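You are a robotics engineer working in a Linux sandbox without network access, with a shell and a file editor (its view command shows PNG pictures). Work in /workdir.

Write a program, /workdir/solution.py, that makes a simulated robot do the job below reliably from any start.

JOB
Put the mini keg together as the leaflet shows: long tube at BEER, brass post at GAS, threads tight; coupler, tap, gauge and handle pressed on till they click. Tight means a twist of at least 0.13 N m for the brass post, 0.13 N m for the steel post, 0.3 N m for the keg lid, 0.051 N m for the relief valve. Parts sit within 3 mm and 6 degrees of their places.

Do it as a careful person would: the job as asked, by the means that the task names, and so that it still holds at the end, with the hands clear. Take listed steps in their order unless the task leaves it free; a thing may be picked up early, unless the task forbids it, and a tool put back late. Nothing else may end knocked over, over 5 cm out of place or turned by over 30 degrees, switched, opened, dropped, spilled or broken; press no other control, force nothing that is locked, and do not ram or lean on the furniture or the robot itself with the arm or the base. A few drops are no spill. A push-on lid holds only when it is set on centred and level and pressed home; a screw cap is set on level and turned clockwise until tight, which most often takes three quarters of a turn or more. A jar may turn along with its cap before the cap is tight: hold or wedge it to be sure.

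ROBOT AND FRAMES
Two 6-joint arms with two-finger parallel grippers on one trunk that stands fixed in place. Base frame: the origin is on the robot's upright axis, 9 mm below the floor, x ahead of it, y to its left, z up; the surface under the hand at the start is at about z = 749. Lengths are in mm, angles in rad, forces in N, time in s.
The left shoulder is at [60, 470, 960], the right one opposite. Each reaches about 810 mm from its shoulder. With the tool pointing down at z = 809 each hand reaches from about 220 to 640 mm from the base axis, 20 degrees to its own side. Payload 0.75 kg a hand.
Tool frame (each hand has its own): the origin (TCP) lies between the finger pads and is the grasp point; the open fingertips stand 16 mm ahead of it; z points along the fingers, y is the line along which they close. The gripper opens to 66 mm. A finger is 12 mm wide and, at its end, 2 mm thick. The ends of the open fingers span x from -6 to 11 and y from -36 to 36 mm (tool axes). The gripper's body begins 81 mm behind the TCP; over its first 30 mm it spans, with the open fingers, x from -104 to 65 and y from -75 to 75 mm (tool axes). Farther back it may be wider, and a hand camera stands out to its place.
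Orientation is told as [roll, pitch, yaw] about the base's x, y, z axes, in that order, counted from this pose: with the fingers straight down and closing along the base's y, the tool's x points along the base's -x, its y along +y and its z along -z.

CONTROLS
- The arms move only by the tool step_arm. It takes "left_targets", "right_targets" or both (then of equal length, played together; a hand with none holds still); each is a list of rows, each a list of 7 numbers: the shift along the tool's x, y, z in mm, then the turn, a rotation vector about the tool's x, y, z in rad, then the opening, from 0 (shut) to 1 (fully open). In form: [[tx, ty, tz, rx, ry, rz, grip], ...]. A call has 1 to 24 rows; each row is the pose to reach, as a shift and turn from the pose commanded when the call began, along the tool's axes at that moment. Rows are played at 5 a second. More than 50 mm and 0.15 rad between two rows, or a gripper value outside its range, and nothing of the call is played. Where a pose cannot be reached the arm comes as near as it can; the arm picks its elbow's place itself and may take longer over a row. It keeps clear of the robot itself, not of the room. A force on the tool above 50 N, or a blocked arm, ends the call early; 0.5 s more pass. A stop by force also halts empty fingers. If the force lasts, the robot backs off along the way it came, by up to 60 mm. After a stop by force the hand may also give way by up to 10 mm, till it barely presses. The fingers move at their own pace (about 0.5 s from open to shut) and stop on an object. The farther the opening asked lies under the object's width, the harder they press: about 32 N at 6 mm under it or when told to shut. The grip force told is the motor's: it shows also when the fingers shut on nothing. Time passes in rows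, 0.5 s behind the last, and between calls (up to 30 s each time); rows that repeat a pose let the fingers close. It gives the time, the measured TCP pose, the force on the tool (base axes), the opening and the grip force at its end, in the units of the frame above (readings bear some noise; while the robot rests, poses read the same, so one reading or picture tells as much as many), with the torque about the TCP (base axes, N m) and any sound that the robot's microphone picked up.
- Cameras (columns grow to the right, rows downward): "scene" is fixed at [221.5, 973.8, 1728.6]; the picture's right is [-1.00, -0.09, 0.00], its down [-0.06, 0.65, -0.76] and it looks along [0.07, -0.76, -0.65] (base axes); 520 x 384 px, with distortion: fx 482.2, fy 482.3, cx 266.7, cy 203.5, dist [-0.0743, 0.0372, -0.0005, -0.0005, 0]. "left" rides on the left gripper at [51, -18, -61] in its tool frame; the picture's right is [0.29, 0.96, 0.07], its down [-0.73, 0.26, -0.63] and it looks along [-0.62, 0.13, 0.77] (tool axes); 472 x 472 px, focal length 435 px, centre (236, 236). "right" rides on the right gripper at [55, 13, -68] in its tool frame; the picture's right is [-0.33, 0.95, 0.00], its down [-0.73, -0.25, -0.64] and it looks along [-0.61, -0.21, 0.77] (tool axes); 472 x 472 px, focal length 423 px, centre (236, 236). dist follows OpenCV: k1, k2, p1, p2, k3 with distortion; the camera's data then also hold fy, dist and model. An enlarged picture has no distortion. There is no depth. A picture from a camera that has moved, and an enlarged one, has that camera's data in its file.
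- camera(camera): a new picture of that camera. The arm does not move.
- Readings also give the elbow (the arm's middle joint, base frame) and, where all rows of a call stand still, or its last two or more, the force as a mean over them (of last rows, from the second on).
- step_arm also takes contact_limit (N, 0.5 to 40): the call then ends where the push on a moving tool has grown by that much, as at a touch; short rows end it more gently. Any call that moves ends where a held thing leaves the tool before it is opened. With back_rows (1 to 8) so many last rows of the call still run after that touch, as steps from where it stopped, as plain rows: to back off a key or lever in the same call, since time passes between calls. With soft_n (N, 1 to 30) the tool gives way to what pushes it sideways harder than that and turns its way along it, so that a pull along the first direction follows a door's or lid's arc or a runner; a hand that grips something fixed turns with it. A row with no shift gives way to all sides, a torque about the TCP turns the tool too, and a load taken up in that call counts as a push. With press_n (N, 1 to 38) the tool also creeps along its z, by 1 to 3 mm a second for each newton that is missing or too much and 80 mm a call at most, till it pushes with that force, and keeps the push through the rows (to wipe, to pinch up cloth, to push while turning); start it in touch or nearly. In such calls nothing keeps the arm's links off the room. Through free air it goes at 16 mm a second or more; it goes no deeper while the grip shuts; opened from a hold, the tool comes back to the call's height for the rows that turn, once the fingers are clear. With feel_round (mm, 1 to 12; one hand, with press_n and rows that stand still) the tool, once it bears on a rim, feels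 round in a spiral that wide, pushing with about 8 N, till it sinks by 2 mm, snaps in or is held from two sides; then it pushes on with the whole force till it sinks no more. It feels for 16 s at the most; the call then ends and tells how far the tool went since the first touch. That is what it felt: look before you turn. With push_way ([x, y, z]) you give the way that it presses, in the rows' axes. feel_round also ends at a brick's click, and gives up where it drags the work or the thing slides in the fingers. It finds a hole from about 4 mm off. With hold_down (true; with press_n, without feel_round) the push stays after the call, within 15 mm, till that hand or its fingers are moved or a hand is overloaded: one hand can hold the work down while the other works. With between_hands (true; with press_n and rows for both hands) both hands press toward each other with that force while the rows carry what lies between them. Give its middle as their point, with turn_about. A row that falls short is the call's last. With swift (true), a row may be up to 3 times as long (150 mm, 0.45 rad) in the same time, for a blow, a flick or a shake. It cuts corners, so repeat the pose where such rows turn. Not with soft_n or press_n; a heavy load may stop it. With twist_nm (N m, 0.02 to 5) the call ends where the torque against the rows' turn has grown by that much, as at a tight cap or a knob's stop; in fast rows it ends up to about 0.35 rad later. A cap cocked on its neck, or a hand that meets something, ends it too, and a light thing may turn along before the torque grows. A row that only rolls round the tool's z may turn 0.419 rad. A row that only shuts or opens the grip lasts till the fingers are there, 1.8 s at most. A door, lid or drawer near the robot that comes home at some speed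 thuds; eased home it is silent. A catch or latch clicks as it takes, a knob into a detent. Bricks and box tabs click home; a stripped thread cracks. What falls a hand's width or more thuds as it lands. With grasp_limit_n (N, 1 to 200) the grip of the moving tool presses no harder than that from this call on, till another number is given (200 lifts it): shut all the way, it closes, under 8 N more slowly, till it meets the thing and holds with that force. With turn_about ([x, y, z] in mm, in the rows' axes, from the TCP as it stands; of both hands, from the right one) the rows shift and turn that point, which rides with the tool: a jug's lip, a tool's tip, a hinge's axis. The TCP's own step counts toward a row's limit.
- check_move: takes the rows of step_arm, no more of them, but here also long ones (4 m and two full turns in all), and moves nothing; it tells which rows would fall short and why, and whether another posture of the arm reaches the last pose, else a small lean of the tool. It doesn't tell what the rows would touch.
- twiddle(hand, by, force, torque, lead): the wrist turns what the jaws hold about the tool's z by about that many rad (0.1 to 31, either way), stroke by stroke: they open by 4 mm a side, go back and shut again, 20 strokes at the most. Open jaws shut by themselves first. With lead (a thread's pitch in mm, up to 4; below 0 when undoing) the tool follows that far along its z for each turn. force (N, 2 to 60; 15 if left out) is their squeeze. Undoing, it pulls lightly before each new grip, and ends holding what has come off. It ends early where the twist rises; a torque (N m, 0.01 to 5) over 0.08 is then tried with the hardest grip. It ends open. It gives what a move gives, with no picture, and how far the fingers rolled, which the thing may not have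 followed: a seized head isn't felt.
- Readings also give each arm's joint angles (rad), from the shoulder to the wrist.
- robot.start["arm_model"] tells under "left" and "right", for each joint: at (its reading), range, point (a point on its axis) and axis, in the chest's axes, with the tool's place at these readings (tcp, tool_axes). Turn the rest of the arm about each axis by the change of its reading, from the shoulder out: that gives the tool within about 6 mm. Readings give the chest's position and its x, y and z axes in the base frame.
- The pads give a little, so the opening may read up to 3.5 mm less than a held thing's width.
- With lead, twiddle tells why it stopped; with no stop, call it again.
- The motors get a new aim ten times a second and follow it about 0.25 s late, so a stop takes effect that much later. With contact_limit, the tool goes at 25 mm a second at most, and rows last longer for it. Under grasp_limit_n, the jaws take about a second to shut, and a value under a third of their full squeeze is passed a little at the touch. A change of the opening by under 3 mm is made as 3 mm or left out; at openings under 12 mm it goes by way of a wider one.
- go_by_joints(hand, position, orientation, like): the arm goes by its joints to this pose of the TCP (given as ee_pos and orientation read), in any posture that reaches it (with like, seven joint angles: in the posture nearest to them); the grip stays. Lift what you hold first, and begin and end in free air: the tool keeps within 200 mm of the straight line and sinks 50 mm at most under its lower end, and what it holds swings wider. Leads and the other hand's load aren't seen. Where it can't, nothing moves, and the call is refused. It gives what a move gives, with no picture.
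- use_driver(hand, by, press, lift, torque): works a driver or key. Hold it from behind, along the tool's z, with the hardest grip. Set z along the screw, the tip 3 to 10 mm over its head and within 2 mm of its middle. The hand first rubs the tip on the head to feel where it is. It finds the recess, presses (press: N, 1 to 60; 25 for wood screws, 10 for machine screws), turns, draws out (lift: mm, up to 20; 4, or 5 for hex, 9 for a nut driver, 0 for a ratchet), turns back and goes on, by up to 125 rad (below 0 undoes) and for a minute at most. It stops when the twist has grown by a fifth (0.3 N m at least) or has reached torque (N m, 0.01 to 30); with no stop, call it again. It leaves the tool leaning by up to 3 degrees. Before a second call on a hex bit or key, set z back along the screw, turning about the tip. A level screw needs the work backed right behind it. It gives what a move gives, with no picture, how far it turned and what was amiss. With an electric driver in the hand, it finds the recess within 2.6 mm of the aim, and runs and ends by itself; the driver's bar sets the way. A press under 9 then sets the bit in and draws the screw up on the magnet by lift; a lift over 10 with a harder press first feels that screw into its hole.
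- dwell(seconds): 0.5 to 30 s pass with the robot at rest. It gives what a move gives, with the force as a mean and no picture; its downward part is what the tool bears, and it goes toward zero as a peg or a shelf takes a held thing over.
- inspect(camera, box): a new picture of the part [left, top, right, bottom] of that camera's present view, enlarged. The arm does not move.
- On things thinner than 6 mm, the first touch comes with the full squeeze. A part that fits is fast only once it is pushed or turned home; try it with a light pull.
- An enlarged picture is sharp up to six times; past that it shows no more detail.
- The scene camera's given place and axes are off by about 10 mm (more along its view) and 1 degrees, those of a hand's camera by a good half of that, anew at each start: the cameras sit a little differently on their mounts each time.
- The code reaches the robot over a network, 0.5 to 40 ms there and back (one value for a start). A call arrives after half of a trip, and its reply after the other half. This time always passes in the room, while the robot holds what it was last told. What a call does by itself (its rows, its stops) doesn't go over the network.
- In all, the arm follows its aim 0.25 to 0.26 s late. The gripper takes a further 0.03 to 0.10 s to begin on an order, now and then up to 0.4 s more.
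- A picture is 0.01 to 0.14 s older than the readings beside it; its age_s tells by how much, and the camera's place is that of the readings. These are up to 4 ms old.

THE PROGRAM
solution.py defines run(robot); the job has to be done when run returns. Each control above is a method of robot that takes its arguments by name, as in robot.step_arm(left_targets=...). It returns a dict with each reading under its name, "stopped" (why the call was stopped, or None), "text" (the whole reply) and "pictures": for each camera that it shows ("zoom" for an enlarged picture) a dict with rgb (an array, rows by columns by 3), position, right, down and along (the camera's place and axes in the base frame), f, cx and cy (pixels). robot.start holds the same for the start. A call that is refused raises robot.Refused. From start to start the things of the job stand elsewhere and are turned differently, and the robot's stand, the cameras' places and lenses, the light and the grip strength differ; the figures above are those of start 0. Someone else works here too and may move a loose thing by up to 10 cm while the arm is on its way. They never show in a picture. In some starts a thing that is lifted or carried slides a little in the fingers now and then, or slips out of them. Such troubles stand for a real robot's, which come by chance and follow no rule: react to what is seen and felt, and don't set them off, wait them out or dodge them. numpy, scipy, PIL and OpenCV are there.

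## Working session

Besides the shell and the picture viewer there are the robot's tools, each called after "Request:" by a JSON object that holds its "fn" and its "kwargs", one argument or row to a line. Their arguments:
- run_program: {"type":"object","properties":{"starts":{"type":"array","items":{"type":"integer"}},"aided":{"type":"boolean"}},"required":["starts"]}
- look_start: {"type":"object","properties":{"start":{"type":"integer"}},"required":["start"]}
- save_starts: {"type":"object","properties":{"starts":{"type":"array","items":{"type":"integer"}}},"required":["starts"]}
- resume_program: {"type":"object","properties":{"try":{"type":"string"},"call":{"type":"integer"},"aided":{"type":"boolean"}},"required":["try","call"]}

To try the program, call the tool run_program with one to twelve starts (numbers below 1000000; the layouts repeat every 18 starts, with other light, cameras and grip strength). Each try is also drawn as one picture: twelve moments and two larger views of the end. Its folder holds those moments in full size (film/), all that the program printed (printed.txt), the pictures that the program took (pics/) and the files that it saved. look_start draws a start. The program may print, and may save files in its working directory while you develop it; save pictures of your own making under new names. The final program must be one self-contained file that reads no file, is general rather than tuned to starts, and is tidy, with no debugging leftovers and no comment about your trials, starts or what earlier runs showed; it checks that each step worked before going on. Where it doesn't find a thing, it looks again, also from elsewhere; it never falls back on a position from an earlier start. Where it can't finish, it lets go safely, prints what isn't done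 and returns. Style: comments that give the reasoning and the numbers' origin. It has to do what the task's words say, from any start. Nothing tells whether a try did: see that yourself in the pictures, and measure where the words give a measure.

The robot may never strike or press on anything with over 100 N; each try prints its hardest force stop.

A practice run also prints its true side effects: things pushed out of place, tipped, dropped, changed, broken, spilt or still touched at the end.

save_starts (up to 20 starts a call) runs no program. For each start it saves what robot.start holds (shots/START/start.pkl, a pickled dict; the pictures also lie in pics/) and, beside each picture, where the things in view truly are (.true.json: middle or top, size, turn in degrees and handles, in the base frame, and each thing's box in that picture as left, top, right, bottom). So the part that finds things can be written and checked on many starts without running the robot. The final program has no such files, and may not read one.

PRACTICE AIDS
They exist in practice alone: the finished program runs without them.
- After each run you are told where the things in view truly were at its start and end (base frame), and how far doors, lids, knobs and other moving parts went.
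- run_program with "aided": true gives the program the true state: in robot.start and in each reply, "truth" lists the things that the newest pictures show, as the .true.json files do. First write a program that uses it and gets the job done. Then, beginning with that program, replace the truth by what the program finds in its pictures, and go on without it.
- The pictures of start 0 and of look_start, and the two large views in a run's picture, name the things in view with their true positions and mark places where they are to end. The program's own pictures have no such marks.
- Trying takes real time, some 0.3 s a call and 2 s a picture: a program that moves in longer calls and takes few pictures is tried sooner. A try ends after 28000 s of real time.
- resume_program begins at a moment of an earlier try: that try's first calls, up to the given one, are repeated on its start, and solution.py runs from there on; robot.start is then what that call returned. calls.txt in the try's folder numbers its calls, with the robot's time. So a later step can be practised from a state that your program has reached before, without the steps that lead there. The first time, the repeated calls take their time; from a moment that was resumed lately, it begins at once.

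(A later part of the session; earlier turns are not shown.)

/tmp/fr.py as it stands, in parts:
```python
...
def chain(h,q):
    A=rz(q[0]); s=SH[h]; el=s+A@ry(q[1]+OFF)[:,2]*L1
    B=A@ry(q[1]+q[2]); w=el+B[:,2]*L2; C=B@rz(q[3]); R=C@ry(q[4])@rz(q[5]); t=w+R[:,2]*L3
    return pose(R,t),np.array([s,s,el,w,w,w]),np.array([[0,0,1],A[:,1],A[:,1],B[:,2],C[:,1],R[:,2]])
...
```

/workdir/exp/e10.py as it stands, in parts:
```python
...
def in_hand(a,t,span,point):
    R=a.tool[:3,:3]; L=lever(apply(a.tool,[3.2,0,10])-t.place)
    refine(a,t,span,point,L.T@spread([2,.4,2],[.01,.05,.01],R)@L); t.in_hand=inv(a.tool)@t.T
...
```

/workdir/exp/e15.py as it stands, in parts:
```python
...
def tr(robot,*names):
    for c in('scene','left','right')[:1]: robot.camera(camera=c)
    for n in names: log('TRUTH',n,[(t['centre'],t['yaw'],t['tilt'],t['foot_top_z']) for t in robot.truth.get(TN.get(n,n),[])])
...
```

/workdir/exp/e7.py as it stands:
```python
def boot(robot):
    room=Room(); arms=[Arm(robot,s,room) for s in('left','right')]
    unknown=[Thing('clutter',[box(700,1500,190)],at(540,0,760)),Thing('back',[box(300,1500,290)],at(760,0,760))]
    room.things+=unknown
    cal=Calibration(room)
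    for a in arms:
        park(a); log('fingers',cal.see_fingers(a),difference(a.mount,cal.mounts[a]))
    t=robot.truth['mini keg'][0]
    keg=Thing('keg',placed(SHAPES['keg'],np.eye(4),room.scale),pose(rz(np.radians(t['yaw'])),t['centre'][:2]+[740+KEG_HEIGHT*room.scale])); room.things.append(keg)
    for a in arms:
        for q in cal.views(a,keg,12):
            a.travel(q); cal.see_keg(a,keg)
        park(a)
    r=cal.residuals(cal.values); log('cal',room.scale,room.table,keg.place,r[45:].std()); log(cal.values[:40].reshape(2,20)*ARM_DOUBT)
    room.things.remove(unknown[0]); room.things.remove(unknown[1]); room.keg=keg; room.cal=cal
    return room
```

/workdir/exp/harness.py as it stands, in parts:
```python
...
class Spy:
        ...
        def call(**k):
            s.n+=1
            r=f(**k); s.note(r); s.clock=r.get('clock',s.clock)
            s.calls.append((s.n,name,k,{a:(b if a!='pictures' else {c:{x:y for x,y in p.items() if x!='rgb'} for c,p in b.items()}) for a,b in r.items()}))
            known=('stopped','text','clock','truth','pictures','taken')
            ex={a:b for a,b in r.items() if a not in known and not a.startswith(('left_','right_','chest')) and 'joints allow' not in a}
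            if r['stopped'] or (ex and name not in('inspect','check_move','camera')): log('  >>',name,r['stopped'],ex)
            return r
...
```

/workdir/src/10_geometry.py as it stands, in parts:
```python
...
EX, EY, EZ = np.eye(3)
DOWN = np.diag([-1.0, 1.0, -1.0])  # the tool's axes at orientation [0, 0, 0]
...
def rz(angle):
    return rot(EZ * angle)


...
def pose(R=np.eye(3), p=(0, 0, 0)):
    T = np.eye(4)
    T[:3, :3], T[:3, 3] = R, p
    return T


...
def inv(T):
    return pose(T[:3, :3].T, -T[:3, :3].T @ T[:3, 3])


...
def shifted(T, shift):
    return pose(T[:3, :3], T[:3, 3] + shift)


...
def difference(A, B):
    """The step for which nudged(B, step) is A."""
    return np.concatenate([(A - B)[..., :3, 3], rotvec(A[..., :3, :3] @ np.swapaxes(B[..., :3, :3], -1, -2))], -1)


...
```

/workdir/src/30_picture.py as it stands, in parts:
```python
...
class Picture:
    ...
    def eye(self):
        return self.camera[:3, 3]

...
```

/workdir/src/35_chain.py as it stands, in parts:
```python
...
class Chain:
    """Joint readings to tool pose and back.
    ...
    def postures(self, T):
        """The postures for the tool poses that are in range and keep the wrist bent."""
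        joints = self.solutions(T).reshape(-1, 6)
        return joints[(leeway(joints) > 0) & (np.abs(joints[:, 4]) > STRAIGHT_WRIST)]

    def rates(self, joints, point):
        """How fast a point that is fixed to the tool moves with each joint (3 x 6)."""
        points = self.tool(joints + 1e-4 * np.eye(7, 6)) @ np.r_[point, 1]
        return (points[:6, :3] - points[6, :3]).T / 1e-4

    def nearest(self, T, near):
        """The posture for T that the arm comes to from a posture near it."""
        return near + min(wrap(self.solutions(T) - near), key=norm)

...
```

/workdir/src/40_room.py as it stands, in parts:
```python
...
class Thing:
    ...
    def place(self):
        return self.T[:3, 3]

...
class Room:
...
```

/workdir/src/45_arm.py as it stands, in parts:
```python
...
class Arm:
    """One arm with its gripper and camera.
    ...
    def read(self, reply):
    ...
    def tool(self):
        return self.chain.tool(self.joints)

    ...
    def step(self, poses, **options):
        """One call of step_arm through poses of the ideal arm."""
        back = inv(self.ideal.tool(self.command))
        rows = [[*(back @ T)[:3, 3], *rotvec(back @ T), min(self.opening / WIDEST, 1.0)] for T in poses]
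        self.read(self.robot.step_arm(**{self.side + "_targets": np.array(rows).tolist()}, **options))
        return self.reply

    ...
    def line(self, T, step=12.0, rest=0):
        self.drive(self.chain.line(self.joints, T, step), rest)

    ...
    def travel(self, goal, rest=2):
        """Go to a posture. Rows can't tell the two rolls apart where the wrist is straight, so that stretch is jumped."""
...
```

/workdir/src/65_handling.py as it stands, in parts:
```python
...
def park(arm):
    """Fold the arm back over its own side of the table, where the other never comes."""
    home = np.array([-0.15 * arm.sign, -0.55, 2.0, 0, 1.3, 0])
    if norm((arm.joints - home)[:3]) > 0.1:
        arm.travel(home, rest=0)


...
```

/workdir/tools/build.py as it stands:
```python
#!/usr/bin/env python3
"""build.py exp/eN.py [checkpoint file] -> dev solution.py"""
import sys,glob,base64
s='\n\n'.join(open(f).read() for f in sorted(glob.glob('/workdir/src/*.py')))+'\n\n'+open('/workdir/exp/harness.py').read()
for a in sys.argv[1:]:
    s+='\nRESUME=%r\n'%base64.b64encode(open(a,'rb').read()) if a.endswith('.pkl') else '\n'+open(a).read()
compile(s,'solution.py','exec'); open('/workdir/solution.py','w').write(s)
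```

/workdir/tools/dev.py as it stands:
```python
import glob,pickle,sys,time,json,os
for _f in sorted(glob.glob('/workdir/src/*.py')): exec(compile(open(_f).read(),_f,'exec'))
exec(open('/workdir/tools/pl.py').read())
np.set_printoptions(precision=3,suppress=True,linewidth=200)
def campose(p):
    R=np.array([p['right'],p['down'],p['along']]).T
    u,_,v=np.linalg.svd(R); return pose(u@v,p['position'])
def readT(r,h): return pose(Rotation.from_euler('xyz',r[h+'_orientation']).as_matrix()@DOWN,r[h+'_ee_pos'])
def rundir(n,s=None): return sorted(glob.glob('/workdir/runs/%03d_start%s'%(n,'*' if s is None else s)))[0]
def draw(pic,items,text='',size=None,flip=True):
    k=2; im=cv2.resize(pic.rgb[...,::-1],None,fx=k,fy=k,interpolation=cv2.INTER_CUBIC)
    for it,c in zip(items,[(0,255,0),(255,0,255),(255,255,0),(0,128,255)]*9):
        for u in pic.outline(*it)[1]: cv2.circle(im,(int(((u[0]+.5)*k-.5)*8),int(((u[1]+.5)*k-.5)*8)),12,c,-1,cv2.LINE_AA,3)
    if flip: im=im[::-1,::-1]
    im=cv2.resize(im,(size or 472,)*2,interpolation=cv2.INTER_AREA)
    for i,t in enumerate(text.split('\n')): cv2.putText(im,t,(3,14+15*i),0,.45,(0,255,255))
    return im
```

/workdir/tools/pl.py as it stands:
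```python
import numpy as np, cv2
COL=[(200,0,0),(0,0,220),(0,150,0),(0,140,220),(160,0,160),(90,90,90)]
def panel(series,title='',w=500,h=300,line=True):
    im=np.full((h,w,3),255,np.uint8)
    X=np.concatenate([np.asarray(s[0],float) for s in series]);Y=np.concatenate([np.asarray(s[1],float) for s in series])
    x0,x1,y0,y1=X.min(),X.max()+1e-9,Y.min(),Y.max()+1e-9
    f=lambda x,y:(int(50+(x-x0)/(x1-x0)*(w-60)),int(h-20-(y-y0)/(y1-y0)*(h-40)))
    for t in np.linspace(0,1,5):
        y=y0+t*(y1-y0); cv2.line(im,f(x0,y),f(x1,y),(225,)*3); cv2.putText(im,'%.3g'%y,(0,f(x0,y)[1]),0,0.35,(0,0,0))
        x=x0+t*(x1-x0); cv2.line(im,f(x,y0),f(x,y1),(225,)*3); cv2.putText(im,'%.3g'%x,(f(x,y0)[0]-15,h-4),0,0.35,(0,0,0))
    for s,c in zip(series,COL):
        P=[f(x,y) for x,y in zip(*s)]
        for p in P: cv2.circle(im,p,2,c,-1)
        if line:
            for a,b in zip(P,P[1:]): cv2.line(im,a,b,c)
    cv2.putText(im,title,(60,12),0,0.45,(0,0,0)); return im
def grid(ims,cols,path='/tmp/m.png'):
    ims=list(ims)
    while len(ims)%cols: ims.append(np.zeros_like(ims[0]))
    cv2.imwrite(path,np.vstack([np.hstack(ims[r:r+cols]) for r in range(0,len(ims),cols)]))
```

```bash
cd /workdir && ls runs/018_start0 runs/010_start0 runs/009_start7 | head -40; cat > /tmp/a.py <<'E'
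exec(open('/workdir/tools/dev.py').read())
out=pickle.load(open(rundir(18)+'/out.pkl','rb')); ch=Chain(np.array([60,-470,960.]))
last=out[0][3]; c0=out[0][2]
for i,(k,j,c,q,t) in enumerate(out):
    if np.abs(q-last).max()>7e-4: print(i,j,round((c-c0)[j]*1e3),((q-c)*1e3).round(1),(difference(ch.tool(q),ch.tool(last))*[1,1,1,1e3,1e3,1e3]).round(1))
    last=q
E
python3 /tmp/a.py
```

```text
runs/009_start7:
calls.txt
film
film.png
log.pkl
pics
printed.txt
solution.py

runs/010_start0:
calls.txt
film
film.png
log.pkl
pics
printed.txt
solution.py

runs/018_start0:
calls.pkl
calls.txt
film
film.png
out.pkl
pics
printed.txt
solution.py
2 0 2 [-1.1  4.7 -3.8 -5.  -0.9  0.5] [-0.2  0.8 -0.1 -0.   0.  -0. ]
4 0 4 [-0.6  4.2 -3.1 -5.  -1.1  3. ] [-0.5  0.8  0.   0.  -0.   0. ]
6 0 6 [-1.5  4.6 -4.  -5.  -0.5  4.1] [-0.1  0.5  0.1 -0.   0.  -0. ]
8 0 8 [-3.2  4.7  0.5  0.  -0.2  0.8] [-1.5  0.5 -1.4  2.3  6.7  3. ]
10 0 10 [-3.4  4.7  2.6  0.  -0.3  0.6] [-0.8  0.5 -0.6 -0.9  1.8  2. ]
13 0 13 [-0.6  5.2  2.5  0.  -0.7  1.4] [-0.9  2.3 -0.2  0.  -0.   5. ]
14 0 12 [ 0.4  5.2  2.5  0.  -0.7 -1.6] [ 0.  0. -0.  0.  0.  3.]
18 0 8 [ 3.6  5.4  2.3  0.  -0.6  1.6] [ 0.2 -0.3  0.   0.  -0.  -4. ]
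20 0 6 [ 4.8  5.1  1.9  0.  -0.1  2.8] [ 0.1 -0.3  0.2 -0.   0.  -2. ]
21 0 5 [ 4.8  5.1  1.9  0.  -0.1  1.8] [ 0.2 -0.4 -0.  -0.  -0.   0. ]
22 0 4 [ 5.1  5.   2.4  0.  -0.5  3.1] [ 0.1 -0.3 -0.1  0.   0.  -2. ]
23 0 3 [ 5.   5.   2.4  0.1 -0.5  4. ] [ 0.2 -0.4  0.   0.  -0.  -2. ]
24 0 2 [ 4.7  4.4  3.1  0.  -0.4  2.7] [ 0.1 -0.6  0.1 -0.   0.  -0. ]
25 0 1 [ 4.5  4.2  3.3  0.  -0.5  2.5] [ 0.2 -0.5  0.   0.  -0.  -1. ]
26 0 0 [3.9 4.9 1.9 0.  0.2 0.9] [ 0.5 -0.5  0.1 -0.   0.  -0. ]
27 0 -1 [ 3.6  5.2  1.9  0.  -0.1 -0.4] [ 0.3 -0.5 -0.1  0.  -0.   0. ]
30 1 3 [ 3.5  4.4  4.7  0.1 -0.1  3.4] [-0.5 -0.3 -1.8 -2.2  4.5 -4. ]
32 1 5 [2.4 3.1 4.  0.1 0.9 4.4] [ 0.1 -0.2 -0.  -0.4  0.9 -2. ]
35 1 8 [2.1 1.1 3.6 0.1 1.3 4.1] [ 0.1 -0.  -0.3 -0.4  0.9 -0. ]
38 1 11 [1.7 3.1 4.4 0.1 0.5 3.7] [ 0.2 -0.2 -2.4 -2.2  4.5  0. ]
40 1 13 [1.9 2.7 3.  0.2 2.3 3.9] [-0.   0.1 -0.2 -0.9  1.8  0. ]
43 1 4 [ 1.7 11.   4.1  0.1 -0.   3.7] [ 0.3  0.1  0.   0.9 -1.8  0. ]
44 1 -1 [ 0.1 16.   4.   0.1 -0.   2.1] [ 0.3 -0.6  0.  -0.   0.  -0. ]
45 1 -6 [ 0.2 20.7  4.7  0.1 -0.5  2.2] [-0.1  0.  -0.1  0.   0.   0. ]
47 1 -16 [ 0.4 31.7  3.4 -1.9 -0.   2.6] [ 0.4 -0.2  0.1 -1.8 -0.9  0. ]
48 1 -21 [ 0.3 36.5  3.6  0.1 -0.1  2.2] [-0.2  0.3  0.   1.8  0.9 -0. ]
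51 1 -36 [ 0.4 43.2  3.3  0.1  1.5  1.4] [-0.5 -0.2  3.4  3.  -6.3  1. ]
52 1 -41 [ 0.8 46.8  3.4  0.1  1.9  1.8] [-0.2  0.1  0.6  0.4 -0.9  0. ]
53 1 -46 [ 0.4 44.6  2.7  0.   1.7  1.4] [-0.  -0.2  3.3  3.5 -7.2 -0. ]
54 1 -51 [ 0.4 42.9  2.8 -0.   1.4  2.4] [-0.2 -0.1  2.9  3.  -6.3 -1. ]
55 1 -56 [ 0.2 46.9  3.1 -0.   1.   2.2] [ 0.  -0.1  0.3  0.4 -0.9 -0. ]
56 2 1 [ 0.4 42.2  3.9 -0.  -0.1  1.4] [-0.4 -0.1  1.5  1.7 -3.6  1. ]
57 2 2 [ 0.4 42.   1.5 -0.   1.5  1.4] [-0.   0.   0.5  0.   0.   0. ]
58 2 3 [ 0.7 42.6 -0.7 -0.   2.1  1.7] [ 0.1  0.2  0.1 -0.  -0.  -0. ]
61 2 6 [ 0.4 38.9  3.3 -0.   0.8  1.4] [-1.3 -0.7 -0.5 -0.9  1.8 -0. ]
64 2 9 [ 0.4 37.3  4.4 -0.  -1.6  1.5] [-0.4 -0.2 -0.5 -0.   0.  -0. ]
65 2 10 [-0.7 37.1  3.6  2.  -1.7  2.1] [ 0.  -0.1  0.   1.8  0.9 -2. ]
69 2 14 [ 0.5 37.8  2.3 -0.  -1.1  3.5] [-0.7 -0.2 -1.1 -3.5  2.7 -0. ]
71 2 10 [-0.  37.7  6.5 -0.   0.9  3. ] [-0.3 -0.2  0.  -0.9  1.8  0. ]
75 2 2 [-0.7 37.3 10.3 -0.   1.4  2.3] [ 0.9 -0.   1.4  1.7 -3.6 -0. ]
76 2 0 [-0.4 37.8  7.3 -0.1  1.9  2.7] [ 0.9  0.6  1.3  1.7 -3.6  0. ]
79 2 -6 [-0.7 38.   6.3 -0.1  3.7  2.3] [ 1.   0.3  1.7  1.7 -3.6  0. ]
81 2 -10 [-0.2 36.9  5.6 -0.1  5.5  2.8] [ 0.5  0.5  1.9  1.7 -3.6 -0. ]
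88 3 5 [ 0.1 37.7  8.4 -0.1  4.8  2.6] [-0.2  1.1 -0.2  4.5  2.2  0.1]
89 3 6 [-0.5 37.5  8.7  0.9  4.7  1.7] [-0.1  0.1  0.   1.8  0.9  0. ]
97 3 14 [-0.6 37.2  9.5 -2.1  4.2  3.1] [-0.5  0.8 -0.1  4.5  2.2 -1.9]
102 3 9 [-1.1 37.2  9.5  2.9  4.2  2.5] [ 0.2 -0.3 -0.   0.  -0.   0. ]
103 3 8 [-1.5 37.3  9.1  3.9 -0.5  2.1] [ 1.   0.3  0.1  2.2 -4.5 -0. ]
105 3 6 [-0.8 37.2  8.2  0.9  0.6  1.4] [ 0.2 -0.6  0.3 -4.5 -2.2  1.9]
112 4 1 [-1.5 36.3  9.5  1.9 -1.8  1.3] [ 0.4 -1.   0.  -4.1 -3.1 -0.1]
120 4 9 [-0.7 36.1 10.4 -0.1 -3.5  4.3] [-1.3 -0.7 -0.2 -4.8  5.5 -2. ]
134 4 5 [-0.2 36.7  7.8 -0.1  2.5  4.9] [ 0.2  0.1  0.5  0.  -0.   0. ]
135 4 4 [-0.7 37.4  6.8  1.   4.8 -0.8] [-0.  -0.   0.   0.5  1.3  5. ]
139 4 0 [-0.9 38.   5.9  1.   9.  -1. ] [ 0.2  0.   0.   0.  -0.  -0. ]
146 5 7 [-0.7 38.3  5.3 -0.3  2.4  0.3] [ 1.4  0.5  0.1  2.1 -6.7 -8. ]
153 5 14 [-0.7 37.2  6.9 -0.4 -0.1 -0.7] [ 0.1  0.   0.   0.9 -1.8 -6. ]
159 5 8 [-0.8 37.2  6.9 -0.3 -0.1  0.3] [-0. -0.  0. -0.  0.  5.]
160 5 7 [-0.8 37.2  6.9 -0.2 -0.1 -0.8] [ 0.  0. -0.  0.  0.  2.]
167 5 0 [-0.6 37.4  6.7 -0.1 -0.   1.4] [ 0.   0.1  0.   0.  -0.   5. ]
```

```bash
cd /workdir && cat > exp/e17.py <<'E'
def goj(a,c):
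    a.command=c.copy(); T=a.ideal.tool(c)
    a.read(a.robot.go_by_joints(hand=a.side, position=T[:3, 3].tolist(), like=np.insert(c * a.signs, 2, 0).tolist(),orientation=Rotation.from_matrix(T[:3, :3] @ DOWN).as_euler("xyz").tolist()))
def rows(a,cs):
    a.step(a.ideal.tool(np.array(cs))); a.command=cs[-1].copy()
def main(robot,room):
    room=Room(); L,a=[Arm(robot,s,room) for s in('left','right')]
    q0=a.chain.postures(pose(rz(0.45)@DOWN,[400,-150,1060]))[0]; park(L); a.travel(q0); rng=np.random.default_rng(0); goj(a,q0); out={}
    D=np.array([15,55,30,18,22,15])*1e-3; W=D*[0,0,0,1,1,0]; S=D*[0,1,0,0,0,0]
    for name,d in(('all',D),('wrist',W),('shoulder',S)):
        for how in('goj','rows','slow'):
            E=[]; t0=robot.clock
            for i in range(9):
                c=q0+rng.uniform(-1,1,6)*.004*(d!=0)
                if how=='goj': goj(a,c-d); goj(a,c)
                elif how=='rows': rows(a,[c-d]*3+[c]*2)
                else: rows(a,[c-d]*2+[c-d*t for t in(.6,.4,.25,.15,.07,0,0)])
                E.append(a.joints-c)
            E=np.array(E[1:]); out[name,how]=E
            print(name,how,(E.mean(0)*1e3).round(1),(E.std(0)*1e3).round(1),(E@a.chain.rates(q0,EZ*20).T).std(0).round(2),round((robot.clock-t0)/9,1))
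    pickle.dump(out,open('out.pkl','wb'))
E
python3 tools/build.py exp/e17.py
```

```text
(no output)
```

Request:
{"fn": "run_program", "kwargs": {
  "starts": [7,3],
  "aided": true
}}

```text
start 7: the program ran to its end; ended at 153 s after 113 calls; force stops 0; side effects: none; picture: runs/022_start7/film.png
truly, at the start (base frame, mm): mini keg middle [319.0, 37.0, 825.0], turned -175.0 degrees; short gas tube middle [326.0, 323.0, 760.0], turned 88.0 degrees; poppet middle [557.0, 260.0, 775.0], turned 30.0 degrees; long dip tube middle [535.0, 376.0, 819.0], turned -54.0 degrees; poppet middle [568.0, 203.0, 775.0], turned -33.0 degrees; lid seal middle [486.0, -172.0, 757.0], turned -75.0 degrees; brass post middle [372.0, 235.0, 753.0], turned -105.0 degrees; gas coupler middle [567.0, 59.0, 749.0], turned 172.0 degrees; steel post middle [432.0, 257.0, 747.0], turned -74.0 degrees; beer tap middle [317.0, -358.0, 746.0], turned 79.0 degrees; keg lid middle [316.0, 408.0, 748.0], turned -104.0 degrees; relief valve middle [324.0, 239.0, 745.0], turned -104.0 degrees; pressure gauge middle [415.0, -196.0, 745.0], turned -71.0 degrees; tap handle middle [413.0, -127.0, 746.0], turned 151.0 degrees; tube rack middle [552.0, 287.0, 751.0], turned -79.0 degrees; drying board middle [505.0, -244.0, 746.0], turned -75.0 degrees
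truly, at the end (base frame, mm): mini keg middle [319.0, 37.0, 825.0], turned -175.0 degrees; short gas tube middle [326.0, 323.0, 760.0], turned 88.0 degrees; poppet middle [557.0, 260.0, 775.0], turned 30.0 degrees; long dip tube middle [535.0, 376.0, 819.0], turned -54.0 degrees; poppet middle [568.0, 203.0, 775.0], turned -33.0 degrees; lid seal middle [486.0, -172.0, 757.0], turned -75.0 degrees; brass post middle [372.0, 235.0, 753.0], turned -105.0 degrees; gas coupler middle [567.0, 59.0, 749.0], turned 172.0 degrees; steel post middle [432.0, 257.0, 747.0], turned -74.0 degrees; beer tap middle [317.0, -358.0, 746.0], turned 79.0 degrees; keg lid middle [316.0, 408.0, 748.0], turned -104.0 degrees; relief valve middle [324.0, 239.0, 745.0], turned -104.0 degrees; pressure gauge middle [415.0, -196.0, 745.0], turned -71.0 degrees; tap handle middle [413.0, -127.0, 746.0], turned 151.0 degrees; drying board middle [505.0, -244.0, 746.0], turned -75.0 degrees; mini keg leaflet middle [714.0, -179.0, 859.0], turned -89.0 degrees
all goj [-2.8  2.1 -3.3 -2.1 -3.5 -1.9] [1.3 2.3 3.6 2.3 2.7 2.9] [0.29 0.15 0.31] 1.6
all rows [-2.1  0.8  3.1 -2.5 -3.6 -2.5] [1.2 3.1 6.2 2.  3.3 1.6] [0.53 0.44 0.83] 1.6
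all slow [-1.5  2.3  1.8 -1.8 -3.2 -0.2] [0.9 1.6 2.1 2.1 2.1 1.3] [0.56 0.39 0.66] 2.4
wrist goj [ 0.9  8.   4.  -3.8 -6.5  0.4] [0.7 0.9 1.8 2.  2.4 1. ] [0.52 0.36 0.21] 1.5
wrist rows [ 0.4  9.1  4.6 -2.7 -2.4  0.9] [0.3 0.6 1.  1.9 2.8 0.5] [0.62 0.29 0.16] 1.5
wrist slow [ 1.   9.2  4.9 -3.6 -3.4 -0.7] [0.5 0.5 0.8 1.7 2.4 0.8] [0.52 0.46 0.05] 2.4
shoulder goj [-0.8  1.   5.5 -0.3 -0.4  0.4] [0.6 2.  1.  0.9 1.4 0.6] [0.17 0.44 0.99] 1.6
shoulder rows [-0.1  1.8  8.4 -0.2 -2.9  0.3] [0.6 2.4 1.  1.3 2.8 0.2] [0.49 0.14 1.09] 1.6
shoulder slow [ 0.4  2.6  6.5 -0.8 -1.3  0.3] [0.5 2.1 1.3 0.6 1.8 0.5] [0.25 0.29 0.97] 2.3
calls 113 clock 153.4 cpu 0 wall 71

start 3: the program ran to its end; ended at 150 s after 113 calls; force stops 0; side effects: none; picture: runs/022_start3/film.png
truly, at the start (base frame, mm): mini keg middle [530.0, 7.0, 839.0], turned 52.0 degrees; short gas tube middle [607.0, 233.0, 774.0], turned -171.0 degrees; poppet middle [523.0, 223.0, 789.0], turned -32.0 degrees; long dip tube middle [530.0, 340.0, 833.0], turned 154.0 degrees; poppet middle [520.0, 164.0, 789.0], turned -31.0 degrees; lid seal middle [497.0, -219.0, 771.0], turned -77.0 degrees; brass post middle [322.0, 40.0, 760.0], turned -82.0 degrees; gas coupler middle [644.0, -375.0, 762.0], turned -92.0 degrees; steel post middle [344.0, 253.0, 760.0], turned -81.0 degrees; beer tap middle [320.0, -139.0, 760.0], turned -30.0 degrees; keg lid middle [539.0, 455.0, 762.0], turned 109.0 degrees; relief valve middle [394.0, 242.0, 759.0], turned -60.0 degrees; pressure gauge middle [384.0, -234.0, 758.0], turned -19.0 degrees; tap handle middle [452.0, -369.0, 760.0], turned -119.0 degrees; drying board middle [514.0, -292.0, 759.0], turned -77.0 degrees; tube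 rack middle [525.0, 250.0, 765.0], turned -93.0 degrees
truly, at the end (base frame, mm): mini keg middle [530.0, 7.0, 839.0], turned 52.0 degrees; short gas tube middle [607.0, 233.0, 774.0], turned -171.0 degrees; poppet middle [523.0, 223.0, 789.0], turned -32.0 degrees; long dip tube middle [530.0, 340.0, 833.0], turned 154.0 degrees; poppet middle [520.0, 164.0, 789.0], turned -31.0 degrees; lid seal middle [497.0, -219.0, 771.0], turned -77.0 degrees; brass post middle [322.0, 40.0, 760.0], turned -82.0 degrees; gas coupler middle [644.0, -375.0, 762.0], turned -92.0 degrees; steel post middle [344.0, 253.0, 760.0], turned -81.0 degrees; beer tap middle [320.0, -139.0, 760.0], turned -30.0 degrees; keg lid middle [539.0, 455.0, 762.0], turned 109.0 degrees; relief valve middle [394.0, 242.0, 759.0], turned -60.0 degrees; pressure gauge middle [384.0, -234.0, 758.0], turned -19.0 degrees; tap handle middle [452.0, -369.0, 760.0], turned -119.0 degrees; drying board middle [514.0, -292.0, 759.0], turned -77.0 degrees; tube rack middle [525.0, 250.0, 765.0], turned -93.0 degrees
all goj [-2.8  2.5  0.3 -2.7 -3.9 -3.5] [0.5 1.6 2.5 1.7 1.8 3.2] [0.21 0.23 0.17] 1.6
all rows [-4.2  3.2  6.7 -2.4 -6.1 -4.1] [3.2 6.1 9.4 2.  6.5 3.9] [0.92 1.25 0.8 ] 1.5
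all slow [-2.2  2.6  3.9 -1.2 -3.1 -2. ] [1.1 2.5 5.3 1.1 2.6 1.5] [0.63 0.39 0.65] 2.3
wrist goj [ 1.6  8.5  6.7 -2.8 -4.2  1.1] [0.5 0.7 1.  1.7 2.3 1.1] [0.49 0.34 0.13] 1.5
wrist rows [ 0.6  8.7  6.3 -3.8 -2.8 -0.8] [0.7 0.6 0.8 1.8 2.  0.9] [0.51 0.34 0.11] 1.5
wrist slow [ 1.2  9.4  6.2 -5.  -2.6  0.6] [0.3 1.  2.3 2.5 4.1 0.4] [0.65 0.53 0.32] 2.3
shoulder goj [ 1.3  0.6  7.3 -0.8 -0.4  0.9] [0.3 1.8 1.6 0.7 2.  0.5] [0.3  0.23 0.86] 1.6
shoulder rows [-0.   8.1 -0.1  0.1  3.1  1.1] [1.3 2.9 5.  1.  2.9 0.9] [0.53 0.65 1.43] 1.5
shoulder slow [ 1.   4.8  6.6  0.1 -0.4  2. ] [0.6 3.3 3.1 1.2 2.8 0.5] [0.38 0.18 1.03] 2.3
calls 113 clock 150.1 cpu 0 wall 68
```

```bash
cd /workdir && cat > /tmp/a.py <<'E'
exec(open('/workdir/tools/dev.py').read())
calls,looks=pickle.load(open(rundir(22,3)+'/calls.pkl','rb'))
ch=Chain(np.array([60,-470,960.])); D=[]
for c in calls:
    r=c[3]
    if c[1]=='go_by_joints':
        co=np.delete(r['right_joint angles'],2); q=ch.nearest(readT(r,'right'),co); like=np.delete(c[2]['like'],2); D.append(q-co)
        if c[0]<24: print(c[0],((q-like)*1e3).round(1),((co-like)*1e3).round(1),(difference(readT(r,'right'),ch.tool(like))*[1,1,1,1e3,1e3,1e3]).round(1),r['clock'])
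print(np.std(D,0)*1e3); print(calls[8][3]['text'])
E
python3 /tmp/a.py
```

```text
5 [ 0.5  6.8  8.9 -0.5 -0.9  2.4] [ 0.9  8.   7.2  0.   0.2 -0.1] [ -0.5  -0.3  -5.8 -10.6  10.4  -2. ] 5.2
6 [ 3.4 41.5 15.   1.1  4.3  6.9] [ 2.8 41.8 12.9  2.9  7.7  4.6] [  0.5   2.9 -24.2 -39.9  45.8  -3.4] 6.0
7 [-3.9  4.8 -5.1 -2.5 -0.  -7.1] [-4.2  4.8 -5.1 -3.1  1.7 -8.4] [ 2.5 -0.8 -0.7 -1.6 -1.9  2.8] 6.8
8 [ 4.7 40.4 16.3 -0.2  0.9  6.3] [ 4.  42.1 13.9  0.5  2.7  4.9] [  0.4   3.3 -24.  -38.7  42.5  -1.6] 7.6
9 [-1.7  1.8  1.  -5.8 -4.7 -6.2] [-2.   3.1 -0.1 -6.5 -2.3 -6.1] [ 2.  -0.7 -1.1 -2.8 -5.3  3.7] 8.3
10 [ 1.1 40.9 15.4  4.4  3.4  0.1] [ 1.  42.7 12.4  4.6  5.3 -0.4] [  0.8   2.6 -24.  -37.2  46.8   1.9] 9.1
11 [-2.9  1.9  1.4 -2.8 -4.7 -2.1] [-4.   2.7 -1.6 -2.4 -2.7 -3.4] [ 2.  -0.7 -1.3 -1.1 -3.  -1.1] 9.9
12 [ 3.7 43.8 13.4  1.   5.6  4.8] [ 3.5 44.6 13.   2.   5.8  3.7] [  0.6   3.1 -24.8 -41.2  47.2  -1. ] 10.7
13 [-3.4 -0.5  4.3 -0.1 -7.1  0.4] [-3.5 -0.4  2.   0.  -6.2 -1.3] [ 1.6 -0.7 -1.   2.2 -2.5 -3.8] 11.4
14 [ 5.3 44.9 11.2 -2.3  7.4  7.5] [ 4.  46.9  8.2 -1.8  8.7  5.7] [  0.4   3.2 -24.6 -44.2  45.5  -2.8] 12.2
15 [-2.4  2.8  0.2 -4.3 -2.1 -6.8] [-2.   3.9 -0.8 -3.8 -1.3 -8.3] [ 1.8 -1.  -1.4 -3.6 -2.3  3.7] 13.0
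16 [ 2.7 44.7 11.1  1.7  6.9  1.3] [ 3.4 44.9 10.1  2.2  7.   1.4] [  0.9   3.  -24.6 -41.1  47.4   1.6] 13.8
17 [-3.2  4.8 -4.2 -1.  -1.4 -4.1] [-4.6  6.9 -7.9  0.2  2.  -5.6] [ 2.2 -0.3 -1.  -0.2 -1.3  0.7] 14.5
18 [ 0.6 44.4 12.1  5.4  5.6  4.8] [ 0.  45.9 10.8  5.1  7.6  2.3] [  1.    2.7 -24.7 -37.7  49.7  -3.2] 15.3
19 [-3.4  4.1 -1.3 -2.2 -3.7 -8.6] [-3.   4.9 -3.2 -1.9 -0.4 -8.7] [ 2.4 -0.6 -1.5 -0.9 -2.1  4.9] 16.1
20 [ 2.2 43.1 14.2  2.6  4.4  6.9] [ 3.1 43.3 13.1  2.9  5.4  5.9] [  0.8   2.9 -24.8 -39.4  47.5  -4.3] 16.9
21 [-2.9  3.8 -1.7 -2.4 -2.1 -0. ] [-3.9  4.3 -3.9 -3.1  1.4 -1.1] [ 2.  -0.6 -1.3 -1.7 -1.7 -3.2] 17.6
22 [ 2.1 43.4 12.6  5.   3.6  3. ] [ 1.2 44.3  9.9  6.1  5.2  1.4] [  0.7   3.3 -24.3 -36.3  47.5   0.1] 18.4
23 [-2.9  1.1  2.9 -3.2 -5.1 -0.5] [-2.8  2.3  0.9 -2.9 -3.8 -1.6] [ 1.9 -1.  -1.4 -1.5 -3.  -2.9] 19.2
[0.466 0.909 1.473 0.749 1.29  0.694]
clock: 8.3
left_ee_pos: [323.8, 430.2, 1099.5]
left_orientation: [0.009, -0.393, -0.153]
left_contact_force: [3.0, -1.1, 3.3]
left_torque: [0.06, 0.15, 0.04]
left_grip_width: 66.1
left_grasp_force: 0.0
left_joint angles: [0.157, -0.553, 0.0, 1.998, -0.01, 1.306, 0.005]
left_elbow: [-46.1, 487.0, 1246.9]
right_ee_pos: [401.0, -150.2, 1057.9]
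right_orientation: [-0.003, 0.002, 0.459]
right_contact_force: [1.5, -0.7, 1.6]
right_torque: [-0.02, -0.04, 0.03]
right_grip_width: 66.1
right_grasp_force: 0.0
right_joint angles: [0.754, 0.4, 0.0, 1.023, -0.003, 1.724, 0.295]
right_elbow: [185.0, -352.8, 1213.2]
chest position: [-0.0, 0.1, 960.0]
chest axes: [[1.0, 0.0, 0.0], [0.0, 1.0, 0.0], [0.0, 0.0, 1.0]]
```

```bash
cd /workdir && cat > /tmp/a.py <<'E'
exec(open('/workdir/tools/dev.py').read())
calls,looks=pickle.load(open(rundir(18)+'/calls.pkl','rb'))
G=[c for c in calls if c[1]=='go_by_joints'][2:]
for i in list(range(84,104))+list(range(112,126))+list(range(140,154)):
    c=G[i]; r=c[3]; print(i,(np.delete(c[2]['like'],2)*1e3).round(0)[3:],(np.delete(r['right_joint angles'],2)*1e3),(np.array(c[2]['orientation'])*1e3).round(0),np.array(r['right_orientation'])*1e3,(np.array(r['right_ee_pos'])-c[2]['position']).round(1))
E
python3 /tmp/a.py
```

```text
84 [   1. 1456.    3.] [ 454.  246. 1415.    0. 1463.    5.] [  1. -70. 450.] [  0. -19. 447.] [ -0.7  -0.6 -18.8]
85 [   2. 1456.    3.] [ 454.  246. 1415.    0. 1463.    5.] [  2. -70. 450.] [  0. -19. 447.] [ -0.6  -0.8 -18.8]
86 [   3. 1456.    3.] [ 454.  246. 1415.    0. 1463.    5.] [  3. -70. 450.] [  0. -19. 447.] [ -0.5  -1.  -18.8]
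87 [   4. 1456.    3.] [ 454.  246. 1415.    0. 1463.    5.] [  4. -70. 450.] [  0. -19. 447.] [ -0.4  -1.2 -18.8]
88 [   5. 1456.    3.] [ 454.  246. 1415.    5. 1463.    5.] [  5. -70. 449.] [  5. -19. 447.] [ -0.5  -0.2 -19. ]
89 [   6. 1456.    3.] [ 454.  246. 1415.    7. 1463.    5.] [  6. -70. 449.] [  7. -19. 447.] [ -0.6  -0.3 -19. ]
90 [   7. 1456.    3.] [ 454.  246. 1415.    7. 1463.    5.] [  7. -70. 449.] [  7. -19. 447.] [ -0.5  -0.5 -19. ]
91 [   8. 1456.    3.] [ 454.  246. 1415.    7. 1463.    5.] [  8. -70. 449.] [  7. -19. 447.] [ -0.4  -0.7 -19. ]
92 [   9. 1456.    3.] [ 454.  246. 1415.    7. 1463.    5.] [  9. -70. 449.] [  7. -19. 447.] [ -0.3  -0.8 -19. ]
93 [  10. 1456.    3.] [ 454.  246. 1415.    7. 1463.    5.] [ 10. -70. 449.] [  7. -19. 447.] [ -0.2  -1.  -19. ]
94 [  11. 1456.    3.] [ 454.  246. 1415.    7. 1463.    5.] [ 11. -70. 449.] [  7. -19. 447.] [ -0.1  -1.2 -19. ]
95 [  12. 1456.    3.] [ 454.  246. 1415.    7. 1463.    5.] [ 12. -70. 449.] [  7. -19. 447.] [ -0.   -1.4 -19. ]
96 [  13. 1456.    3.] [ 454.  246. 1415.    7. 1463.    5.] [ 13. -70. 448.] [  7. -19. 447.] [  0.   -1.6 -19. ]
97 [  14. 1456.    3.] [ 454.  246. 1415.   12. 1463.    5.] [ 14. -70. 448.] [ 12. -19. 445.] [ -0.4  -0.9 -19.1]
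98 [  13. 1456.    3.] [ 454.  246. 1415.   12. 1463.    5.] [ 13. -70. 448.] [ 12. -19. 445.] [ -0.6  -0.7 -19.1]
99 [  12. 1456.    3.] [ 454.  246. 1415.   12. 1463.    5.] [ 12. -70. 449.] [ 12. -19. 445.] [ -0.6  -0.5 -19.1]
100 [  11. 1456.    3.] [ 454.  246. 1415.   12. 1463.    5.] [ 11. -70. 449.] [ 12. -19. 445.] [ -0.7  -0.3 -19.1]
101 [  10. 1456.    3.] [ 454.  246. 1415.   12. 1463.    5.] [ 10. -70. 449.] [ 12. -19. 445.] [ -0.8  -0.1 -19.1]
102 [   9. 1456.    3.] [ 452.  246. 1415.   12. 1463.    3.] [  9. -70. 449.] [ 12. -19. 445.] [ -0.7  -0.2 -19.1]
103 [   8. 1456.    3.] [ 452.  246. 1415.   12. 1457.    3.] [  8. -70. 449.] [ 12. -24. 445.] [  0.2   0.2 -19. ]
112 [   0. 1457.    3.] [ 452.  246. 1415.    2. 1457.    5.] [  0. -69. 450.] [  2. -25. 447.] [  0.5  -0.1 -18.7]
113 [   0. 1458.    3.] [ 452.  246. 1415.    2. 1457.    5.] [  0. -68. 450.] [  2. -25. 447.] [  0.7   0.  -18.7]
114 [   0. 1459.    3.] [ 452.  246. 1415.    2. 1457.    5.] [  0. -67. 450.] [  2. -25. 447.] [  0.9   0.1 -18.6]
115 [   0. 1460.    3.] [ 452.  246. 1415.    2. 1457.    5.] [  0. -66. 450.] [  2. -25. 447.] [  1.    0.2 -18.6]
116 [   0. 1461.    3.] [ 452.  246. 1415.    2. 1457.    5.] [  0. -65. 450.] [  2. -25. 447.] [  1.2   0.3 -18.6]
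117 [   0. 1462.    3.] [ 452.  246. 1415.    2. 1457.    5.] [  0. -64. 450.] [  2. -25. 447.] [  1.4   0.4 -18.6]
118 [   0. 1463.    3.] [ 452.  246. 1415.    2. 1457.    5.] [  0. -63. 450.] [  2. -25. 447.] [  1.6   0.5 -18.6]
119 [   0. 1464.    3.] [ 452.  246. 1415.    2. 1457.    5.] [  0. -62. 450.] [  2. -25. 447.] [  1.8   0.6 -18.6]
120 [   0. 1465.    3.] [ 452.  246. 1415.    0. 1464.    5.] [  0. -61. 450.] [  0. -18. 445.] [  0.6  -0.1 -18.8]
121 [   0. 1466.    3.] [ 452.  246. 1415.    0. 1464.    5.] [  0. -60. 450.] [  0. -18. 445.] [  0.8   0.  -18.8]
122 [   0. 1467.    3.] [ 452.  246. 1415.    0. 1464.    5.] [  0. -59. 450.] [  0. -18. 445.] [  1.    0.1 -18.7]
123 [   0. 1468.    3.] [ 452.  246. 1415.    0. 1464.    5.] [  0. -58. 450.] [  0. -18. 445.] [  1.2   0.2 -18.7]
124 [   0. 1469.    3.] [ 452.  246. 1415.    0. 1464.    5.] [  0. -57. 450.] [  0. -18. 445.] [  1.3   0.3 -18.7]
125 [   0. 1470.    3.] [ 452.  246. 1415.    0. 1464.    5.] [  0. -56. 450.] [  0. -18. 445.] [  1.5   0.4 -18.7]
140 [   0. 1456.    4.] [ 452.  246. 1414.    0. 1464.    2.] [  0. -70. 449.] [  1. -17. 450.] [ -0.7  -0.5 -18.4]
141 [   0. 1456.    5.] [ 452.  246. 1414.    0. 1464.    2.] [  0. -70. 448.] [  1. -17. 450.] [ -0.7  -0.5 -18.4]
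142 [   0. 1456.    6.] [ 452.  246. 1414.    0. 1464.    2.] [  0. -70. 447.] [  1. -17. 450.] [ -0.7  -0.5 -18.4]
143 [   0. 1456.    7.] [ 452.  246. 1414.    0. 1464.    2.] [  1. -70. 446.] [  1. -17. 450.] [ -0.7  -0.5 -18.4]
144 [   0. 1456.    8.] [ 452.  246. 1414.    0. 1464.    2.] [  1. -70. 445.] [  1. -17. 450.] [ -0.7  -0.5 -18.4]
145 [   0. 1456.    9.] [ 452.  246. 1414.    0. 1464.    2.] [  1. -70. 444.] [  1. -17. 450.] [ -0.7  -0.5 -18.4]
146 [   0. 1456.   10.] [ 452.  246. 1414.    0. 1457.   10.] [  1. -70. 443.] [  0. -24. 442.] [  0.7  -0.  -18.3]
147 [   0. 1456.   11.] [ 452.  246. 1414.    0. 1457.   10.] [  1. -70. 442.] [  0. -24. 442.] [  0.7  -0.  -18.3]
148 [   0. 1456.   12.] [ 452.  246. 1414.    0. 1457.   10.] [  1. -70. 441.] [  0. -24. 442.] [  0.7  -0.  -18.3]
149 [   0. 1456.   13.] [ 452.  246. 1414.    0. 1457.   10.] [  1. -70. 440.] [  0. -24. 442.] [  0.7  -0.  -18.3]
150 [   0. 1456.   14.] [ 452.  246. 1414.    0. 1457.   10.] [  1. -70. 439.] [  0. -24. 442.] [  0.7  -0.  -18.3]
151 [   0. 1456.   15.] [ 452.  246. 1414.    0. 1457.   10.] [  1. -70. 438.] [  0. -24. 442.] [  0.7  -0.  -18.3]
152 [   0. 1456.   16.] [ 452.  246. 1414.    0. 1457.   10.] [  1. -70. 437.] [  0. -24. 442.] [  0.7  -0.  -18.3]
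153 [   0. 1456.   17.] [ 452.  246. 1414.    0. 1457.   16.] [  1. -70. 436.] [  0. -26. 436.] [  0.8  -0.  -18.3]
```

```bash
cd /workdir && cat > exp/e18.py <<'E'
def goj(a,c):
    a.command=c.copy(); T=a.ideal.tool(c)
    try: a.read(a.robot.go_by_joints(hand=a.side, position=T[:3, 3].tolist(), like=np.insert(c * a.signs, 2, 0).tolist(),orientation=Rotation.from_matrix(T[:3, :3] @ DOWN).as_euler("xyz").tolist()))
    except a.robot.Refused as e: print('REFUSED',e)
def main(robot,room):
    a,R=room.arms; t=a.held; keg=room.keg; s=room.scale; tip=t.in_hand[:3,3]
    a.line(shifted(a.tool,EZ*5),4,1); q0=a.joints.copy(); rng=np.random.default_rng(0); print(q0); print(a.chain.rates(q0,tip).round())
    for d in ([15,55,30,18,22,15],[10,48,22,12,15,0],[8,42,16,8,10,0],[12,0,0,14,18,0],[12,0,25,14,18,0]):
        d=np.array(d)*1e-3; E=[]; t0=robot.clock
        for i in range(9):
            c=q0+rng.uniform(-1,1,6)*.002
            goj(a,c-d); p=t.place.copy(); goj(a,c); E.append(a.joints-c)
        E=np.array(E[1:]); print(d*1e3,(p-t.place).round(1),(E.mean(0)*1e3).round(1),(E.std(0)*1e3).round(1),(E@a.chain.rates(q0,tip).T).std(0).round(2),round((robot.clock-t0)/9,1))
    d=np.array([15,55,30,18,22,15])*1e-3; off=np.zeros(3); G=keg.T@t.goal@inv(t.in_hand)
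    for i in range(3):
        c=a.chain.nearest(shifted(G,off+EZ*3),q0); goj(a,c-d); goj(a,c); miss=G[:3,3]+EZ*3-a.tool[:3,3]; off+=miss*(1 if i==0 else .6); print('miss',miss)
    for z in(-1,-5,-10,-15,-19,-23,-27,-30):
        goj(a,a.chain.nearest(shifted(G,off+EZ*z),q0)); print(z,a.tool[:3,3]-G[:3,3],a.force,robot.clock)
    tr(robot,'steel post'); print(robot.truth['steel post'])
E
python3 tools/build.py exp/e7.py exp/e15.py exp/e18.py runs/021_start7/ck_hover_steel_post0.pkl
```

```text
(no output)
```

Request:
{"fn": "resume_program", "kwargs": {
  "try": "021_start7",
  "call": 396,
  "aided": true
}}

```text
start 7: the program ran to its end; ended at 644 s after 106 calls; force stops 0; side effects: keg beer post is still touched; picture: runs/023_start7/film.png
truly, at the start (base frame, mm): mini keg middle [319.0, 37.0, 825.0], turned -175.0 degrees; short gas tube middle [326.0, 323.0, 760.0], turned 88.0 degrees; poppet middle [557.0, 260.0, 775.0], turned 30.0 degrees; long dip tube middle [535.0, 376.0, 819.0], turned -54.0 degrees; poppet middle [568.0, 203.0, 775.0], turned -33.0 degrees; lid seal middle [486.0, -172.0, 757.0], turned -75.0 degrees; brass post middle [372.0, 235.0, 753.0], turned -105.0 degrees; gas coupler middle [567.0, 59.0, 749.0], turned 172.0 degrees; steel post middle [432.0, 257.0, 747.0], turned -74.0 degrees; beer tap middle [317.0, -358.0, 746.0], turned 79.0 degrees; keg lid middle [316.0, 408.0, 748.0], turned -104.0 degrees; relief valve middle [324.0, 239.0, 745.0], turned -104.0 degrees; pressure gauge middle [415.0, -196.0, 745.0], turned -71.0 degrees; tap handle middle [413.0, -127.0, 746.0], turned 151.0 degrees; tube rack middle [552.0, 287.0, 751.0], turned -79.0 degrees; drying board middle [505.0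, -244.0, 746.0], turned -75.0 degrees
truly, at the end (base frame, mm): mini keg middle [319.0, 37.0, 825.0], turned -175.0 degrees; short gas tube middle [363.0, 53.0, 901.0], turned 24.0 degrees; poppet middle [394.0, 78.0, 901.0], turned 78.0 degrees; long dip tube middle [252.0, 34.0, 830.0], turned -94.0 degrees; poppet middle [248.0, 31.0, 918.0], turned -97.0 degrees; lid seal middle [486.0, -172.0, 757.0], turned -75.0 degrees; brass post middle [379.0, 10.0, 907.0], turned -22.0 degrees; gas coupler middle [567.0, 59.0, 749.0], turned 172.0 degrees; steel post middle [250.0, 32.0, 927.0], turned 169.0 degrees; beer tap middle [317.0, -358.0, 746.0], turned 79.0 degrees; keg lid middle [316.0, 408.0, 748.0], turned -104.0 degrees; relief valve middle [324.0, 239.0, 745.0], turned -104.0 degrees; drying board middle [505.0, -244.0, 746.0], turned -75.0 degrees; tube rack middle [551.0, 286.0, 751.0], turned -79.0 degrees
[-1.613  0.431  1.862  1.526  1.344 -2.258]
[[ 437.   -0.    8.   30.   72.    5.]
 [ 190.   20.  268. -136.  154.   30.]
 [  -1. -431. -252.  153.  133.    0.]]
[15. 55. 30. 18. 22. 15.] [-5.4 -6.6  6.5] [-3.5  2.7 -2.8 -9.5 -6.3 -3.7] [0.5 1.9 3.  2.7 3.2 2.4] [0.14 0.23 0.28] 1.6
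[10. 48. 22. 12. 15.  0.] [-2.6 -2.7  3.9] [-3.5  3.7 -3.5 -9.4 -5.3 -1. ] [0.5 1.8 1.9 2.4 1.7 2.5] [0.28 0.37 0.15] 1.6
[ 8. 42. 16.  8. 10.  0.] [-1.2 -0.4  0.8] [-3.4  2.2 -0.7 -8.1 -6.6 -2.4] [0.7 2.  1.9 2.6 1.8 1.1] [0.22 0.29 0.58] 1.6
[12.  0.  0. 14. 18.  0.] [-3.8 -1.2 -2.2] [-3.   8.2  3.1 -9.4 -7.3  0. ] [0.8 1.4 1.4 2.3 2.1 1.6] [0.27 0.41 0.82] 1.5
[12.  0. 25. 14. 18.  0.] [-3.1 -3.4 -0.9] [ -3.    8.7  -2.6 -10.   -8.5   0.4] [0.5 1.3 2.6 3.  2.1 1.7] [0.25 0.29 0.41] 1.6
miss [1.773 1.029 3.273]
miss [ 0.384  0.117 -0.695]
miss [-0.315  0.309  0.294]
-1 [ 0.802  0.102 -1.964] [-0.5 -0.8  1.6] 638.8
-5 [ 0.891  0.808 -5.34 ] [ 0.4 -1.8  1. ] 639.6
-10 [  0.987   0.812 -10.104] [-0.4 -1.6  2.3] 640.3
-15 [  1.088   1.017 -15.267] [ 0.1 -1.2  1.6] 641.1
-19 [  0.884   1.117 -18.743] [ 0.2 -1.6  1.5] 641.8
-23 [  0.981   1.22  -23.112] [-0.4 -1.5  1.3] 642.6
-27 [  1.      0.317 -23.5  ] [-0.7  0.   4.9] 643.4
-30 [  1.105   0.219 -23.592] [-2.1  1.7  6.8] 644.1
[{'name': 'steel post', 'centre': [250.0, 32.0, 927.0], 'size': [23.0, 27.0, 35.0], 'yaw': 169.0, 'tilt': 1, 'foot_top_z': [910.0, 945.0]}]
calls 502 clock 644.1 cpu 0 wall 77
```

```bash
cd /workdir
cat > /tmp/a.py <<'E'
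exec(open('/workdir/tools/dev.py').read())
for run,s,side in((22,3,'right'),(22,7,'right'),(23,7,'left')):
  calls,looks=pickle.load(open(rundir(run,s)+'/calls.pkl','rb')); sgn=1 if side=='left' else -1
  ch=Chain(np.array([60,470*sgn,960.])); sg=np.array([-sgn,1,1,-sgn,1,-sgn]); X=[];Y=[]
  for c in calls:
    r=c[3]
    if c[1]=='go_by_joints':
        co=np.delete(r[side+'_joint angles'],2)*sg; q=ch.nearest(readT(r,side),co); like=np.delete(c[2]['like'],2)*sg
        J=np.array([difference(ch.tool(q+1e-5*e),ch.tool(q))/1e-5 for e in np.eye(6)])*[1e-3,1e-3,1e-3,1,1,1]
        X.append(q-like); Y.append(J@np.r_[r[side+'_contact_force'],r[side+'_torque']])
  X=np.array(X);Y=np.array(Y)
  for j in range(6):
    p=np.polyfit(X[:,j],Y[:,j],1); print(run,s,j,p.round(2),'res',(Y[:,j]-np.polyval(p,X[:,j])).std().round(3),'range',(np.percentile(X[:,j],[20,80])*1e3).round(1),np.percentile(Y[:,j],[20,80]).round(2))
E
python3 /tmp/a.py
```

```text
22 3 0 [2.48 0.03] res 0.241 range [0.6 2.1] [-0.13  0.23]
22 3 1 [30.2  -0.47] res 0.392 range [ 1.9 43.5] [-0.62  0.92]
22 3 2 [61.99 -0.25] res 0.607 range [ 5.6 10.5] [-0.47  0.6 ]
22 3 3 [16.86  0.02] res 0.104 range [-2.5  1. ] [-0.07  0.12]
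22 3 4 [30.76  0.14] res 0.461 range [-3.7  4.3] [-0.15  0.52]
22 3 5 [ 1.92 -0.  ] res 0.022 range [-0.4  1.8] [-0.02  0.01]
22 7 0 [-7.8   0.01] res 0.204 range [-1.   1.4] [-0.17  0.17]
22 7 1 [33.21 -0.72] res 0.477 range [ 2.8 44.8] [-0.83  0.83]
22 7 2 [78.34 -0.5 ] res 0.682 range [2.8 7.1] [-0.94  0.89]
22 7 3 [16.07  0.  ] res 0.083 range [-2.3  3.6] [-0.07  0.1 ]
22 7 4 [46.26 -0.05] res 0.527 range [-3.1  4.3] [-0.43  0.53]
22 7 5 [1.08 0.  ] res 0.022 range [-1.1  1.4] [-0.02  0.02]
23 7 0 [92.38  0.03] res 0.396 range [-3.5  2.9] [-0.39  0.38]
23 7 1 [53.89 -0.73] res 0.339 range [ 3.7 40.3] [-0.54  1.34]
23 7 2 [95.2  -0.31] res 0.278 range [-2.9 13.3] [-0.64  1.04]
23 7 3 [-41.76  -0.34] res 0.37 range [-9.7 -2.8] [-0.55  0.3 ]
23 7 4 [29.96  0.05] res 0.313 range [-7.3  1.9] [-0.27  0.05]
23 7 5 [ 2.2 -0. ] res 0.022 range [-3.   2.5] [-0.03  0.02]
```

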